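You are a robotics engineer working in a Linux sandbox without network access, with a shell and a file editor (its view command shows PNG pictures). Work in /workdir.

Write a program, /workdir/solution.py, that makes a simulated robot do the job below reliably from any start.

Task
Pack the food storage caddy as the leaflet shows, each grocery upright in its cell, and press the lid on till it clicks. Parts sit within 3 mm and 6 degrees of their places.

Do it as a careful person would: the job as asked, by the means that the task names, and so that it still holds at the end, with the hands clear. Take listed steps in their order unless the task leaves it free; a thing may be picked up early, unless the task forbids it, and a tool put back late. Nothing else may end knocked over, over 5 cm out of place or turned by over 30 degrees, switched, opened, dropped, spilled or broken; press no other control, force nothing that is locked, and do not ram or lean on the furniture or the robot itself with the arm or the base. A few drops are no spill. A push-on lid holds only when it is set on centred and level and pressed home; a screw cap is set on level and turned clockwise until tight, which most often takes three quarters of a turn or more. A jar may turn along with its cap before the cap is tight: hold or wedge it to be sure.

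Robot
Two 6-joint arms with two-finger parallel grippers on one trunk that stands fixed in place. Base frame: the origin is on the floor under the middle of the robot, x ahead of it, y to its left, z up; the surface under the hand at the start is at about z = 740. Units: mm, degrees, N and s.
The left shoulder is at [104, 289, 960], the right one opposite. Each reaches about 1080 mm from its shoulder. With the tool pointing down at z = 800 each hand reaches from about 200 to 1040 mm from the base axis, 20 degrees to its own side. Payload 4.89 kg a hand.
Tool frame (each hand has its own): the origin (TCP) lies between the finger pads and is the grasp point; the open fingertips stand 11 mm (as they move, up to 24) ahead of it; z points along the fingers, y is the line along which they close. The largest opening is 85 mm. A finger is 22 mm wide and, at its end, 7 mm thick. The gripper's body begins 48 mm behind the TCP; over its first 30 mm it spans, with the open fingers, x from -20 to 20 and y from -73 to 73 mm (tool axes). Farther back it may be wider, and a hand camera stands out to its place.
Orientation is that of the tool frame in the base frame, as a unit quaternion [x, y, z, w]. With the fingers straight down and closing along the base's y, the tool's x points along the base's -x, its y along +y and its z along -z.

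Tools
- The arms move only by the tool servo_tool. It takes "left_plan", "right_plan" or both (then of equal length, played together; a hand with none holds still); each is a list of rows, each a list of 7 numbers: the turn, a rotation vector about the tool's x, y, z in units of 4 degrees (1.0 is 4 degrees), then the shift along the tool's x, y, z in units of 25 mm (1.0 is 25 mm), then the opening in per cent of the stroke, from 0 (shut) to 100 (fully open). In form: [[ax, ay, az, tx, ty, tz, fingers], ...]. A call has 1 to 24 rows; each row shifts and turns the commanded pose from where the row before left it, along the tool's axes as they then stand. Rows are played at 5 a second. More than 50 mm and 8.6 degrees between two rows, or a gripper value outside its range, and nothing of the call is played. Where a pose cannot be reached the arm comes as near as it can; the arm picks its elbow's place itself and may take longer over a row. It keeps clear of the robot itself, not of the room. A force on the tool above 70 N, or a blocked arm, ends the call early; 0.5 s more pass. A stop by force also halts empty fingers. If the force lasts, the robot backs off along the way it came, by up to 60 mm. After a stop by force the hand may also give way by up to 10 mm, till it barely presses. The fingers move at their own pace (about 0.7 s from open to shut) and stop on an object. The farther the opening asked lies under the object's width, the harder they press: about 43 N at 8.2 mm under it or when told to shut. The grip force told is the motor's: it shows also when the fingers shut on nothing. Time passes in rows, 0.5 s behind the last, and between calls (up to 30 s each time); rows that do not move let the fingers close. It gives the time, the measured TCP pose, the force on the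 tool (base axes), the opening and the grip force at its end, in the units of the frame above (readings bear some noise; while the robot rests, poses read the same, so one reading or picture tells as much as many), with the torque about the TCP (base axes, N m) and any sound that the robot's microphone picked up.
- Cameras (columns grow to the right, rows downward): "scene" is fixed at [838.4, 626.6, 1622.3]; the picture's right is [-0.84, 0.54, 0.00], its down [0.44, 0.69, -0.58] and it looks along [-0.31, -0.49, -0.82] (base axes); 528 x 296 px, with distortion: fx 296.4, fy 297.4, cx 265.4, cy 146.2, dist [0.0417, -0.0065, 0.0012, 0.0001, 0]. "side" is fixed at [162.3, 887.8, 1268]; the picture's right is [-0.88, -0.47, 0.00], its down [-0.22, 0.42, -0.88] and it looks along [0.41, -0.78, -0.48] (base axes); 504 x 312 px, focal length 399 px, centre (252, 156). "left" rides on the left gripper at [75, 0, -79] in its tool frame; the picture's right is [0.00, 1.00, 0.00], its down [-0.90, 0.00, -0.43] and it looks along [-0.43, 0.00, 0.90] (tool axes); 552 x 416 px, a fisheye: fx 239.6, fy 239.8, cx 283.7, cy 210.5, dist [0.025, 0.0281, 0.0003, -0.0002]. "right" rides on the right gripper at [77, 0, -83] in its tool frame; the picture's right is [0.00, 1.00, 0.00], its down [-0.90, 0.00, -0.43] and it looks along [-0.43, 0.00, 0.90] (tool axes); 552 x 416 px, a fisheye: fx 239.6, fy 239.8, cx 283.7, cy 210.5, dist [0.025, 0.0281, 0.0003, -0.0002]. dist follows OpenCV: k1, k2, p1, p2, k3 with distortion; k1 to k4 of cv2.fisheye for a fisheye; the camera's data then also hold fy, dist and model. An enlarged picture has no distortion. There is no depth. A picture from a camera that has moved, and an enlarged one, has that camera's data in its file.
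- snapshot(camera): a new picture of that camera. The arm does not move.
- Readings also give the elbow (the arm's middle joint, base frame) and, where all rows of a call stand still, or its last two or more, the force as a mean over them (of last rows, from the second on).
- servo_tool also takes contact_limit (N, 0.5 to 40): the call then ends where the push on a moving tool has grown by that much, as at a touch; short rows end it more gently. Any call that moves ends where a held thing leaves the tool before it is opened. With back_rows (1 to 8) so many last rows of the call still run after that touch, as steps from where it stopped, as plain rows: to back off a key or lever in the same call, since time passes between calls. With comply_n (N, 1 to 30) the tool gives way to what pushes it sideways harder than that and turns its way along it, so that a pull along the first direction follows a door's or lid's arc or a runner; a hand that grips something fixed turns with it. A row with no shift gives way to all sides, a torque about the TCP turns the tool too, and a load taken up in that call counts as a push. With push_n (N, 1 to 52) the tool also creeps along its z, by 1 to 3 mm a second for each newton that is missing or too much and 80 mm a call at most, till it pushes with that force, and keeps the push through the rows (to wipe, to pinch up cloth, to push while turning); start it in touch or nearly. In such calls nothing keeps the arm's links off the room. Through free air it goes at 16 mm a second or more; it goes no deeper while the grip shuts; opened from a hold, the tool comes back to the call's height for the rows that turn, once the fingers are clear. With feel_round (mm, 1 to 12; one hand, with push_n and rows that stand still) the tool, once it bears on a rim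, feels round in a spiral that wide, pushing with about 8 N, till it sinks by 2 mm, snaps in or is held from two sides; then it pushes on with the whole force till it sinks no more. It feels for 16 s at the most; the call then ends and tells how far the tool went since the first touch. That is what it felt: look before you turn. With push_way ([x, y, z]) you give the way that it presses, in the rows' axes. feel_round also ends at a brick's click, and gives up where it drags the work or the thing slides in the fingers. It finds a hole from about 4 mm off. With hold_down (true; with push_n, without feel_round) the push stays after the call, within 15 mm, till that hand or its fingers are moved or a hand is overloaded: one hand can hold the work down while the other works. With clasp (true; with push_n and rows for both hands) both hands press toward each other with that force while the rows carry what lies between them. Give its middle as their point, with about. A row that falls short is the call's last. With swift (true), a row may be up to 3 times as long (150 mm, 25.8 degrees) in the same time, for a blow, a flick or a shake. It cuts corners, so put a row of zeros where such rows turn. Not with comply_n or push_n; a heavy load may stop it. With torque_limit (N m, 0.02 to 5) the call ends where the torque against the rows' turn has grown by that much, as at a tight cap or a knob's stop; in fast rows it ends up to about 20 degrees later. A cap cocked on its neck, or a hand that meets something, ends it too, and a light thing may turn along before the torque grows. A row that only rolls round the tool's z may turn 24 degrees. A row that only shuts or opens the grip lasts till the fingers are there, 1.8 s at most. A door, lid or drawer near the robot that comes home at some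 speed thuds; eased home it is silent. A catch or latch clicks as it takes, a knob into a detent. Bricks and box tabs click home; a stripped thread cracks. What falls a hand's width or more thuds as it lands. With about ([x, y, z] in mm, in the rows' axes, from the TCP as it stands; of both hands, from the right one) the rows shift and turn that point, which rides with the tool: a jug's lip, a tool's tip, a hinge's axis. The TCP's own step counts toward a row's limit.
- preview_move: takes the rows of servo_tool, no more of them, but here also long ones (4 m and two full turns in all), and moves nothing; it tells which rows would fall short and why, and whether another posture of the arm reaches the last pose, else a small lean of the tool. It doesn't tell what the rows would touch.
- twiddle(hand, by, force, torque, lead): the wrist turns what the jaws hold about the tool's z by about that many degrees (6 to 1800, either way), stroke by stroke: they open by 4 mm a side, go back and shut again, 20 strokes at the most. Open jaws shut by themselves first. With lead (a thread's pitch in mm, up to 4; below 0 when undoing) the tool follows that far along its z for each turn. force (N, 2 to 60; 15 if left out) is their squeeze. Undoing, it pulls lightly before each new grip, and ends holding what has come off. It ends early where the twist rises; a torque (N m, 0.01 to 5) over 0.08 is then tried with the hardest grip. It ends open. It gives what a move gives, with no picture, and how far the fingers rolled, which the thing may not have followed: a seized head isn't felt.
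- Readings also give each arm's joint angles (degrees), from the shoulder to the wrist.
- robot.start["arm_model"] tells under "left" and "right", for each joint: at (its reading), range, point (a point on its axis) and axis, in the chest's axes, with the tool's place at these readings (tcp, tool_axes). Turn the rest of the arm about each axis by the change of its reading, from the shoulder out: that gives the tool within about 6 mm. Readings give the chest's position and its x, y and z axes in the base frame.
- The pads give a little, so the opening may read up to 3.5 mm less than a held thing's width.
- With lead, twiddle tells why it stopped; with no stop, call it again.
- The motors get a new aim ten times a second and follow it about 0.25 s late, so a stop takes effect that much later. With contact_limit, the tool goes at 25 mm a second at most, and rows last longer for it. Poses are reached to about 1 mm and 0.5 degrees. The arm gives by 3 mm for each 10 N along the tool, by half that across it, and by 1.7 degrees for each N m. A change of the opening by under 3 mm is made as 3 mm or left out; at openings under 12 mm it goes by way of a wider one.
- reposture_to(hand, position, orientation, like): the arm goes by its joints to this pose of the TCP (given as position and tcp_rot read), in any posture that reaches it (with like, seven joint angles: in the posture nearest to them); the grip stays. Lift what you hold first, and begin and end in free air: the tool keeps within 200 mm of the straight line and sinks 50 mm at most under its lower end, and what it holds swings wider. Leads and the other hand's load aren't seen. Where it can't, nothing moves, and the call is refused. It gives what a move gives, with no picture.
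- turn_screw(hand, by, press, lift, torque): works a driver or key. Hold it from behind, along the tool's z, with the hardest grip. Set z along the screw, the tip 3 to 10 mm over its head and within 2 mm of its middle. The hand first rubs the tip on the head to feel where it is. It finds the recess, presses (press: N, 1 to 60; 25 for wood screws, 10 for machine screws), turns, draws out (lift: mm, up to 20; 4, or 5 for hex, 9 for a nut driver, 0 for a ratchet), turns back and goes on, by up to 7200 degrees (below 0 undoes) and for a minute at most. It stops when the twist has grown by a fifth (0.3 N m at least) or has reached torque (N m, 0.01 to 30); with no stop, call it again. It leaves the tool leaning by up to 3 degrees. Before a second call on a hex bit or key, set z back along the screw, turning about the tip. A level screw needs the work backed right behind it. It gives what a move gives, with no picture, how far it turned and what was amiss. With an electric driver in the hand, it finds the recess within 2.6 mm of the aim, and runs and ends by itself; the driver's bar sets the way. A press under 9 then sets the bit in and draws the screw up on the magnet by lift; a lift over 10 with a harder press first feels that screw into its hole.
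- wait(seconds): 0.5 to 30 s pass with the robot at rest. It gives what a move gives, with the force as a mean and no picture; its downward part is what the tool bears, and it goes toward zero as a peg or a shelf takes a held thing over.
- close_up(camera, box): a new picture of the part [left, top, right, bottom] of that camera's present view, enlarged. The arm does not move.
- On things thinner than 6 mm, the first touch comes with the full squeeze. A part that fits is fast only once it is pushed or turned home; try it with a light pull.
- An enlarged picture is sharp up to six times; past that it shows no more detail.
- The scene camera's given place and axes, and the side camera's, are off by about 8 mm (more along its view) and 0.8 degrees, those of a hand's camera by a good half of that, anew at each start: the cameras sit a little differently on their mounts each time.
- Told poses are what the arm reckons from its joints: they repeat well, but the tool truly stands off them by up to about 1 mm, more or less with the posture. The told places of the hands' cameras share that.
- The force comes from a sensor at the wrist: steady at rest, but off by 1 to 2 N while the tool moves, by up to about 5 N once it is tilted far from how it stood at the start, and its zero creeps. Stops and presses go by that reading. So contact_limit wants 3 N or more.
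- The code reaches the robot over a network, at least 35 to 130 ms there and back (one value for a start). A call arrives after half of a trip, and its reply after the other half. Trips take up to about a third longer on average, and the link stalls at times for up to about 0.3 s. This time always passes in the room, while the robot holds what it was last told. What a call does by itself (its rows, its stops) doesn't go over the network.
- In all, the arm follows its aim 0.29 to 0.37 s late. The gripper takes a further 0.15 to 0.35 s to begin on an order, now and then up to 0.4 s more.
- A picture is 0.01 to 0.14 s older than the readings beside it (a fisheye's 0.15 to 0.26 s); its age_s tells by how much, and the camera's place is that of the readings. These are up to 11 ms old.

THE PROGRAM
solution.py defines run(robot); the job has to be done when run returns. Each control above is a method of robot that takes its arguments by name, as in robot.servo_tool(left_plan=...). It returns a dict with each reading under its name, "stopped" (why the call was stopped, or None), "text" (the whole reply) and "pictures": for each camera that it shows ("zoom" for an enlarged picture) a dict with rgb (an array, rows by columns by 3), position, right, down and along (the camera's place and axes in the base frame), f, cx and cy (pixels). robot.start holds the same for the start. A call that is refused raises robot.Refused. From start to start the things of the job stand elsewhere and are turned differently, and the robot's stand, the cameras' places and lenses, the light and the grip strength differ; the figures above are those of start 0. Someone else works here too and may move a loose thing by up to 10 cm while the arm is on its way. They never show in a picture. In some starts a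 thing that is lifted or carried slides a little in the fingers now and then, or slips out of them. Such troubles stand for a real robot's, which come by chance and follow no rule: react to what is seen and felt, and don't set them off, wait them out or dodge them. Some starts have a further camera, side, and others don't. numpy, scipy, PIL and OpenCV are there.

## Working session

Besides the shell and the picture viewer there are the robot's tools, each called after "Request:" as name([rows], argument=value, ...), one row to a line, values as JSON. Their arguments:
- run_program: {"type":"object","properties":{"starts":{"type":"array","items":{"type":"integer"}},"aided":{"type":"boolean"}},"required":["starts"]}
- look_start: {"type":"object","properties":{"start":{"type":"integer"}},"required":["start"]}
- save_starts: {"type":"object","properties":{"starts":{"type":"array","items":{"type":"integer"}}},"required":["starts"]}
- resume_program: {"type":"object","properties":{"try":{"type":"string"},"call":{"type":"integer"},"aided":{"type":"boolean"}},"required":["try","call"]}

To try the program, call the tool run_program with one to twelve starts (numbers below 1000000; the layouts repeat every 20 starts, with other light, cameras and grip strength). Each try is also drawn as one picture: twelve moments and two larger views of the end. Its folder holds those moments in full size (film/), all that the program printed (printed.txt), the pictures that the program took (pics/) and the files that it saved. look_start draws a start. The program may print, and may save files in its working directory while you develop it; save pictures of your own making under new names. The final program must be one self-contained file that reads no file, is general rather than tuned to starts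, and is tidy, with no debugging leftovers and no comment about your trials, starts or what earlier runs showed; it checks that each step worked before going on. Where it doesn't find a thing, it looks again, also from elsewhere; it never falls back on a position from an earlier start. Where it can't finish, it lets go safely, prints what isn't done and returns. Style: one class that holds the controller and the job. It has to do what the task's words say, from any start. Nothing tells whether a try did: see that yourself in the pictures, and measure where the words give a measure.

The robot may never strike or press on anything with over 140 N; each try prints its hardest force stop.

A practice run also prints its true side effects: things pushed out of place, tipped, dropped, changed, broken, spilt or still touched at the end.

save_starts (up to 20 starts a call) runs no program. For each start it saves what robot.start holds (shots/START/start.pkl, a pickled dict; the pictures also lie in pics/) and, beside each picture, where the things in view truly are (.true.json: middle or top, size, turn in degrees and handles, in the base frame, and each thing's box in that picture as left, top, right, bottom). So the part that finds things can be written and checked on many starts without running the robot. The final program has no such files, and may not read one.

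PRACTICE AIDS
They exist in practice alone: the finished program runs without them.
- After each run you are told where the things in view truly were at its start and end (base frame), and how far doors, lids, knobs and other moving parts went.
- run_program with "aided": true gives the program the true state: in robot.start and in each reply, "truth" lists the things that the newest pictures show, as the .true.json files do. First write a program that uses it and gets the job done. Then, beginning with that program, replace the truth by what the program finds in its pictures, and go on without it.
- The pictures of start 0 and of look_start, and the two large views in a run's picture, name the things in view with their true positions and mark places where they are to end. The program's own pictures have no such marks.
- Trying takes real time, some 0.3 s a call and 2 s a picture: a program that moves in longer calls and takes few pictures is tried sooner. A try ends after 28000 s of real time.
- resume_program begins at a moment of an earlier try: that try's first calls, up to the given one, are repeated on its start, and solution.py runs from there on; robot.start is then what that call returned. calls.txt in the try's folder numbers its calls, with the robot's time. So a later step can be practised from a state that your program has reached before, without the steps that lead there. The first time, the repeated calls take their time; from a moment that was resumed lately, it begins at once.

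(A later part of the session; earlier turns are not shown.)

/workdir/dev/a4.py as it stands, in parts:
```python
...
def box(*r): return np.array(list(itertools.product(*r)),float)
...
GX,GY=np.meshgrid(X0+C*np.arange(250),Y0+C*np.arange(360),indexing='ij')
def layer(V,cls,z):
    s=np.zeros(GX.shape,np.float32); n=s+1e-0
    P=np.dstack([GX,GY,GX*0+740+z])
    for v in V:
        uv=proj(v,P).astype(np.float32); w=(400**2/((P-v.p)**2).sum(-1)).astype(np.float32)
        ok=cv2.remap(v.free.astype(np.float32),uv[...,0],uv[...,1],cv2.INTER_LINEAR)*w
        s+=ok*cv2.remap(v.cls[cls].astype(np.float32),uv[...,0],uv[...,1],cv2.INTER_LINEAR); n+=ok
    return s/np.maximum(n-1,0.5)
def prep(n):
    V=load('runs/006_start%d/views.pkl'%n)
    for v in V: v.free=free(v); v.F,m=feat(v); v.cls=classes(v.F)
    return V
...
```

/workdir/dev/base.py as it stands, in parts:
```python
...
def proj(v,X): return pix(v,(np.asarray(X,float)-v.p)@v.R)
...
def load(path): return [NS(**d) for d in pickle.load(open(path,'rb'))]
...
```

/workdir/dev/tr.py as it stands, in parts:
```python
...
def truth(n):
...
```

View /workdir/v/a.png

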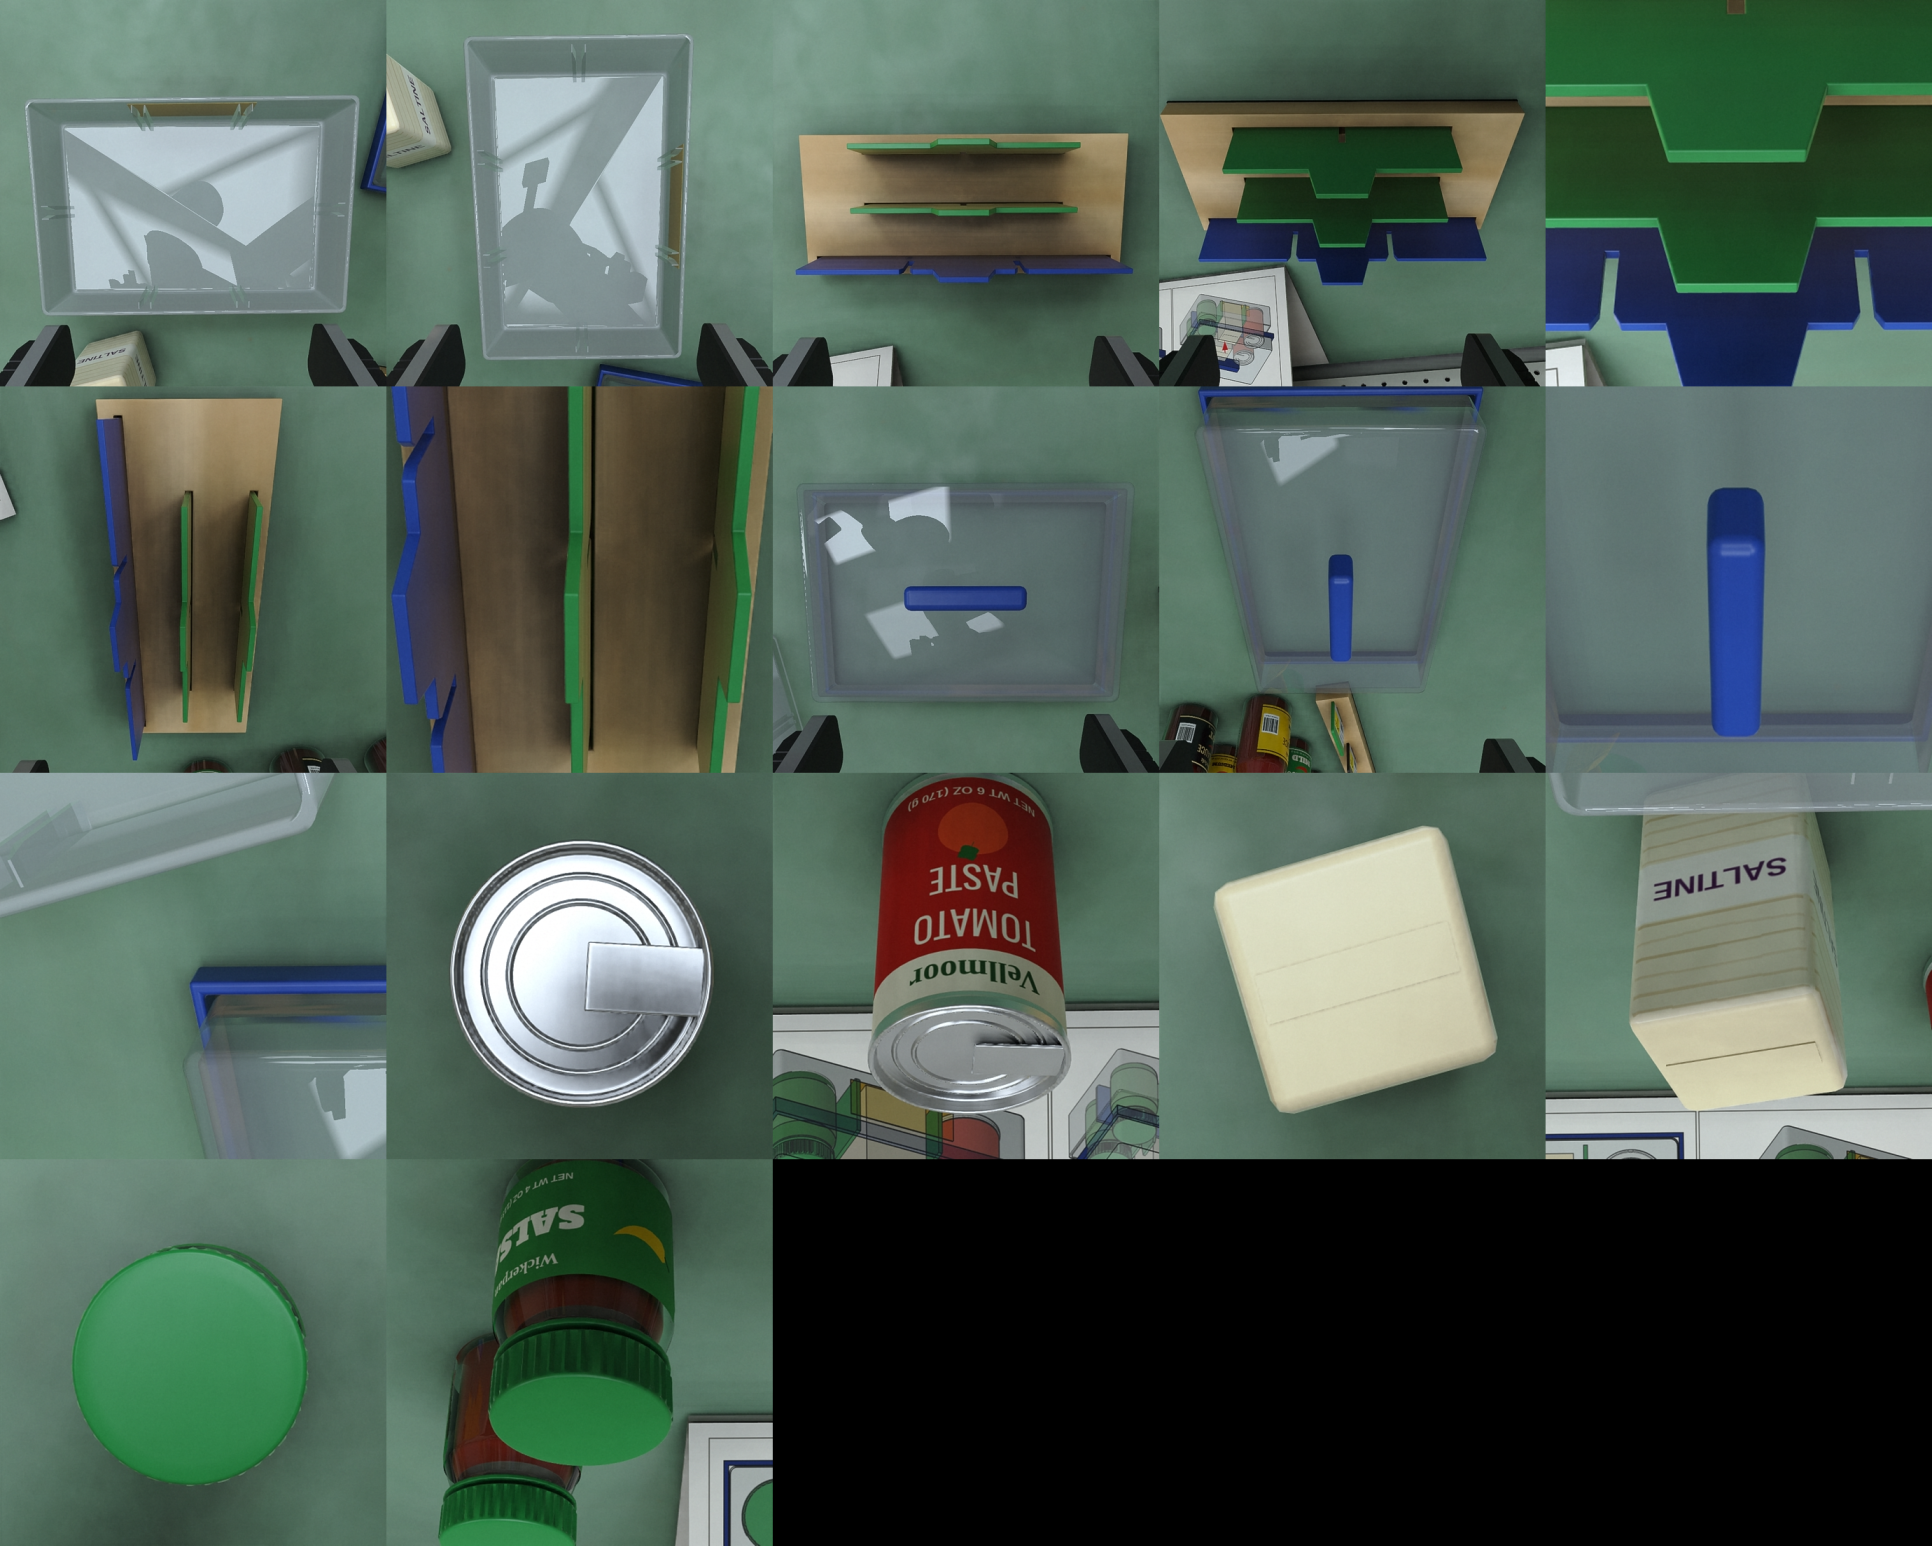

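```bash
cd /workdir; cat > dev/a6.py <<'EOF'
import sys,time; sys.path.insert(0,'dev')
from a4 import *
import a4
def free(v):
    m=np.zeros(v.rgb.shape[:2],np.uint8); cv2.circle(m,tuple(int(x) for x in v.c),275,1,-1)
    p,R=v.tool
    for sg in(1,-1):
        for P in(box([-13,13],[40,57],[-22,14]),np.r_[box([-18,18],[38,64],[-15]),box([-20,20],[12,74],[-42])]):
            uv=proj(v,p+(P*[1,sg,1])@R.T); cv2.fillConvexPoly(m,cv2.convexHull(uv.astype(np.int32)),0)
    m[int(proj(v,p+R@[20,0,-42])[1]):]=0
    return m>0
a4.free=free
oc=a4.classes
def classes(F):
    d=oc(F); d['other']=np.hypot(F[...,0],F[...,1])>0.085; return d
a4.classes=classes
# class,height,half length,half width(None: disc),gap,weight,ring weight
T=dict(jar=[('green',80,22,None,1,1)],
 can=[('grey',86,23,None,.7,.7),('red',35,26,None,1,0)],
 saltine=[('cream',86,22,22,.7,.7),('cream',40,22,22,.4,0),('red',35,26,None,-2,0)],
 lid=[('blue',68,31,5,.7,.7),('grey',45,95,62,.4,0)],
 long=[('blue',35,95,2,1,1),('blue',60,12,2,.2,0)],
 short=[('green',35,62,2,1,1),('green',60,12,2,.2,0)],
 caddy=[('other',3,100,66,.5,.5),('other',58,100,66,.5,.5),('grey',3,100,66,.3,0),('blue',68,12,None,-.5,0)])
def detect(V,kind,count,cache):
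    per={'jar':1,'can':1,'saltine':90}.get(kind,180)
    best=np.full(GX.shape,-9,np.float32); arg=np.zeros(GX.shape)
    for yaw in range(0,per,3):
        s=0
        for cls,z,a,b,w,wr in T[kind]:
            if (cls,z) not in cache: cache[cls,z]=layer(V,cls,z)
            n=int((np.hypot(a,b or 0)+24)/C); x,y=np.mgrid[-n:n+1,-n:n+1]*C; c,sn=np.cos(np.radians(yaw)),np.sin(np.radians(yaw))
            d=np.hypot(x,y)-a if b is None else np.maximum(abs(x*c+y*sn)-a,abs(y*c-x*sn)-b)
            i=np.clip(.5-d/C,0,1); r=(d>6)&(d<16)
            s=s+cv2.filter2D(cache[cls,z],-1,(w*i/i.sum()-wr*r/r.sum()).astype(np.float32),borderType=cv2.BORDER_CONSTANT)
        arg[s>best]=yaw; best=np.maximum(best,s)
    out=[]
    for _ in range(count):
        i=np.unravel_index(best.argmax(),best.shape); out.append((best[i],GX[i],GY[i],arg[i]))
        c,sn=np.cos(np.radians(arg[i])),np.sin(np.radians(arg[i])); x,y=GX-GX[i],GY-GY[i]
        a,b={'short':(100,22),'long':(150,50),'caddy':(150,110),'lid':(100,100)}.get(kind,(45,45))
        best[(abs(x*c+y*sn)<a)&(abs(y*c-x*sn)<b)]=-9
    return out
if __name__=='__main__':
  for n in S:
    V=prep(n); Tr=truth(n); cache={}; t=time.time(); line=[]
    for kind in T:
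        tt=[(c,y) for k,c,y in Tr if k==kind]; per={'jar':1,'can':1,'saltine':90}.get(kind,180)
        r=detect(V,kind,len(tt)+1,cache); s=kind[:4]
        for sc,x,y,yaw in r:
            c,ty=min(tt,key=lambda t:np.hypot(t[0][0]-x,t[0][1]-y)); d=np.hypot(c[0]-x,c[1]-y)
            s+=' %.2f'%sc+('(%d,%d)'%(d,(yaw-ty+per/2)%per-per/2) if d<20 else 'x')
        line.append(s)
    print(n,' | '.join(line),'%.1fs'%(time.time()-t))
EOF
python dev/a6.py
```

```text
1 jar 0.86(2,0) 0.81(3,0) 0.45x | can 1.16(2,0) 1.11(3,0) 0.34x | salt 0.97(2,1) 0.91(1,-3) 0.65x | lid 0.97(1,0) 0.57x | long 0.70(4,-1) 0.41x | shor 0.68(5,-1) 0.63(7,-1) 0.45x | cadd 0.93(1,0) 0.76x 9.9s
2 jar 0.91(3,0) 0.79(5,0) 0.53x | can 1.06(2,0) 0.95(3,0) 0.47x | salt 0.96(2,-2) 0.96(2,1) 0.70x | lid 0.94(1,-1) 0.51x | long 0.83(2,-1) 0.38x | shor 0.54(3,-1) 0.52(4,-1) 0.41x | cadd 0.92(1,1) 0.69x 8.3s
3 jar 0.78(2,0) 0.76(3,0) 0.47x | can 1.07(4,0) 0.94(1,0) 0.57x | salt 0.93(2,-1) 0.91(3,0) 0.62x | lid 0.99(3,1) 0.52x | long 0.84(3,-1) 0.40x | shor 0.53(5,-1) 0.47x 0.40(6,-1) | cadd 0.91(1,-1) 0.76x 9.0s
6 jar 0.89(2,0) 0.87(2,0) 0.52x | can 1.19(3,0) 0.98(1,0) 0.46x | salt 0.91(2,-12) 0.91(3,-3) 0.81x | lid 0.99(1,0) 0.50x | long 0.65(1,2) 0.36x | shor 0.78(2,2) 0.58(6,-1) 0.43x | cadd 0.88(0,0) 0.63x 8.5s
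7 jar 0.82(2,0) 0.74(2,0) 0.54x | can 1.15(3,0) 1.15(2,0) 0.40x | salt 0.96(1,-3) 0.95(1,4) 0.75x | lid 0.93(2,2) 0.54x | long 0.89(1,0) 0.42x | shor 0.45(3,0) 0.41(1,0) 0.39x | cadd 0.89(2,-2) 0.63x 8.9s
10 jar 0.85(2,0) 0.84(1,0) 0.47x | can 1.21(4,0) 1.09(1,0) 0.66x | salt 0.98(3,-3) 0.94(1,1) 0.81x | lid 1.00(2,1) 0.58x | long 0.65(1,0) 0.36x | shor 0.54(2,-3) 0.47(5,0) 0.42x | cadd 0.92(3,0) 0.66x 8.3s
11 jar 0.83(5,0) 0.81(5,0) 0.46x | can 1.12(4,0) 1.10(0,0) 0.33x | salt 0.95(1,5) 0.93(1,0) 0.86x | lid 0.98(2,-1) 0.52x | long 0.73(5,-1) 0.38x | shor 0.68(3,-1) 0.57(4,-1) 0.46x | cadd 0.95(0,-1) 0.80x 7.1s
14 jar 0.88(2,0) 0.79(1,0) 0.55x | can 1.22(1,0) 1.08(3,0) 0.40x | salt 0.87(2,2) 0.84(2,-2) 0.74x | lid 1.01(1,1) 0.48x | long 0.87(1,-1) 0.31x | shor 0.48(5,-1) 0.46x 0.45(4,-1) | cadd 0.97(3,1) 0.68x 7.0s
15 jar 0.84(2,0) 0.84(1,0) 0.57x | can 1.15(3,0) 1.02(2,0) 0.42x | salt 0.95(2,-4) 0.91(0,1) 0.78x | lid 0.97(2,0) 0.52x | long 0.65(2,0) 0.39x | shor 0.75(1,0) 0.59(7,0) 0.44x | cadd 0.94(1,1) 0.62x 6.1s
17 jar 0.92(1,0) 0.86(3,0) 0.56x | can 1.09(2,0) 1.06(3,0) 0.61x | salt 0.94(3,-5) 0.91(2,-6) 0.81x | lid 1.01(1,-1) 0.50x | long 0.63(1,2) 0.35x | shor 0.73(2,-4) 0.55(4,-1) 0.43x | cadd 0.92(1,1) 0.73x 8.6s
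```

```bash
cd /workdir; cat > dev/a7.py <<'EOF'
import sys,time; sys.path.insert(0,'dev')
from a6 import *
import a6,os
def getl(n):
    f='/tmp/layers%d.pkl'%n
    if os.path.exists(f): return pickle.load(open(f,'rb'))
    V=prep(n); c={k:layer(V,*k) for k in[('green',80),('grey',86),('red',35),('cream',86),('cream',40),('other',86),('other',3),('other',58),('grey',3),('blue',68),('grey',45),('blue',35),('blue',60),('green',35),('green',60),('green',45),('blue',45),('other',10),('cream',10),('grey',58),('green',20)]}
    pickle.dump(c,open(f,'wb')); return c
a6.T.update(jar=[('green',80,22,None,1,1)],
 can=[('grey',86,23,None,.7,.7),('red',35,26,None,1,0)],
 saltine=[('cream',86,22,22,.6,0),('cream',40,22,22,.4,0),('other',86,22,22,0,.7),('red',35,26,None,-2,0)],
 lid=[('blue',68,31,5,.7,.7),('grey',45,95,62,.4,0)],
 long=[('blue',45,95,2,1,1)],
 short=[('green',45,62,2,1,1),('green',80,15,None,-.3,0)],
 caddy=[('other',3,100,66,.5,.5),('other',58,100,66,.5,.5),('grey',3,100,66,.3,0),('blue',68,12,None,-1,0)])
for n in S:
    Tr=truth(n); cache={k:(v**2 if k[0]!='red' else v) for k,v in getl(n).items()}; t=time.time(); line=[]
    for kind in T:
        tt=[(c,y) for k,c,y in Tr if k==kind]; per={'jar':1,'can':1,'saltine':90}.get(kind,180)
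        r=detect(None,kind,len(tt)+1,cache); s=kind[:4]
        for sc,x,y,yaw in r:
            c,ty=min(tt,key=lambda t:np.hypot(t[0][0]-x,t[0][1]-y)); d=np.hypot(c[0]-x,c[1]-y)
            s+=' %.2f'%sc+('(%d,%d)'%(d,(yaw-ty+per/2)%per-per/2) if d<20 else 'x'+('[%d,%d]'%(x,y) if kind in('saltine','short') else ''))
        line.append(s)
    print(n,' | '.join(line),'%.1fs'%(time.time()-t))
EOF
python dev/a7.py
```

```text
1 jar 0.91(3,0) 0.86(2,0) 0.36x | can 1.16(3,0) 1.14(2,0) 0.34x | salt 0.93(2,1) 0.86(1,3) 0.41x[272,-539] | lid 1.00(1,0) 0.40x | long 0.69(1,-1) 0.31x | shor 0.40(3,-1) 0.40(2,-1) 0.22x[755,484] | cadd 1.10(2,0) 0.74x 3.8s
2 jar 0.97(3,0) 0.78(5,0) 0.46x | can 1.02(1,0) 1.00(2,0) 0.42x | salt 0.91(2,-2) 0.91(2,1) 0.58x[275,-539] | lid 0.98(2,-1) 0.38x | long 0.63(5,-1) 0.27x | shor 0.27(1,-1) 0.22(7,-1) 0.22x[788,-209] | cadd 1.08(1,1) 0.70x 3.0s
3 jar 0.83(1,0) 0.80(2,0) 0.33x | can 1.09(4,0) 0.92(1,0) 0.49x | salt 0.92(2,-1) 0.88(3,0) 0.39x[269,-539] | lid 1.02(3,1) 0.38x | long 0.64(6,-1) 0.28x | shor 0.24(1,-1) 0.21x[758,469] 0.19x[752,496] | cadd 1.07(1,-1) 0.75x 3.9s
6 jar 0.92(2,0) 0.91(2,0) 0.39x | can 1.14(3,0) 0.96(1,0) 0.48x | salt 0.89(3,-3) 0.82(4,0) 0.70x[281,-539] | lid 1.01(1,0) 0.41x | long 0.57(1,2) 0.27x | shor 0.52(1,2) 0.47(3,-1) 0.22x[854,436] | cadd 0.99(0,0) 0.63x 3.1s
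7 jar 0.85(2,0) 0.76(1,0) 0.49x | can 1.10(3,0) 1.10(5,0) 0.41x | salt 0.93(1,0) 0.90(1,4) 0.56x[986,-539] | lid 0.98(2,2) 0.38x | long 0.80(1,0) 0.28x | shor 0.22(2,0) 0.20x[833,-248] 0.17x[857,-245] | cadd 1.02(3,-2) 0.66x 4.3s
10 jar 0.95(2,0) 0.86(1,0) 0.39x | can 1.22(4,0) 1.11(1,0) 0.66x | salt 0.93(1,1) 0.92(1,0) 0.70x[281,-539] | lid 1.02(1,1) 0.45x | long 0.61(1,-3) 0.29x | shor 0.31(2,0) 0.22(3,0) 0.18x[953,-74] | cadd 1.07(1,0) 0.67x 4.2s
11 jar 0.91(5,0) 0.80(5,0) 0.39x | can 1.11(4,0) 1.11(0,0) 0.34x | salt 0.90(1,5) 0.85(4,0) 0.77x[287,496] | lid 1.01(2,-1) 0.41x | long 0.75(3,-1) 0.26x | shor 0.36(1,-1) 0.36(2,-1) 0.19x[932,-296] | cadd 1.10(0,-1) 0.80x 4.5s
14 jar 0.93(2,0) 0.81(2,0) 0.50x | can 1.24(1,0) 1.10(3,0) 0.40x | salt 0.85(2,1) 0.81(1,-4) 0.57x[986,496] | lid 1.02(1,1) 0.38x | long 0.76(1,-1) 0.28x | shor 0.23x[776,-260] 0.23(2,-1) 0.20(2,-1) | cadd 1.13(3,1) 0.70x 4.6s
15 jar 0.94(1,0) 0.92(2,0) 0.43x | can 1.17(3,0) 1.02(2,0) 0.45x | salt 0.95(2,-1) 0.91(0,1) 0.67x[332,-539] | lid 1.00(2,0) 0.44x | long 0.50(2,0) 0.26x | shor 0.51(1,0) 0.49(3,0) 0.25x[866,478] | cadd 1.08(1,1) 0.63x 4.6s
17 jar 0.97(1,0) 0.95(3,0) 0.42x | can 1.10(2,0) 1.07(3,0) 0.56x | salt 0.89(3,-5) 0.87(2,-3) 0.71x[281,-539] | lid 1.04(1,-1) 0.38x | long 0.57(1,-1) 0.29x | shor 0.51(2,-1) 0.45(1,-1) 0.20x[863,427] | cadd 1.08(3,1) 0.71x 4.3s
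```

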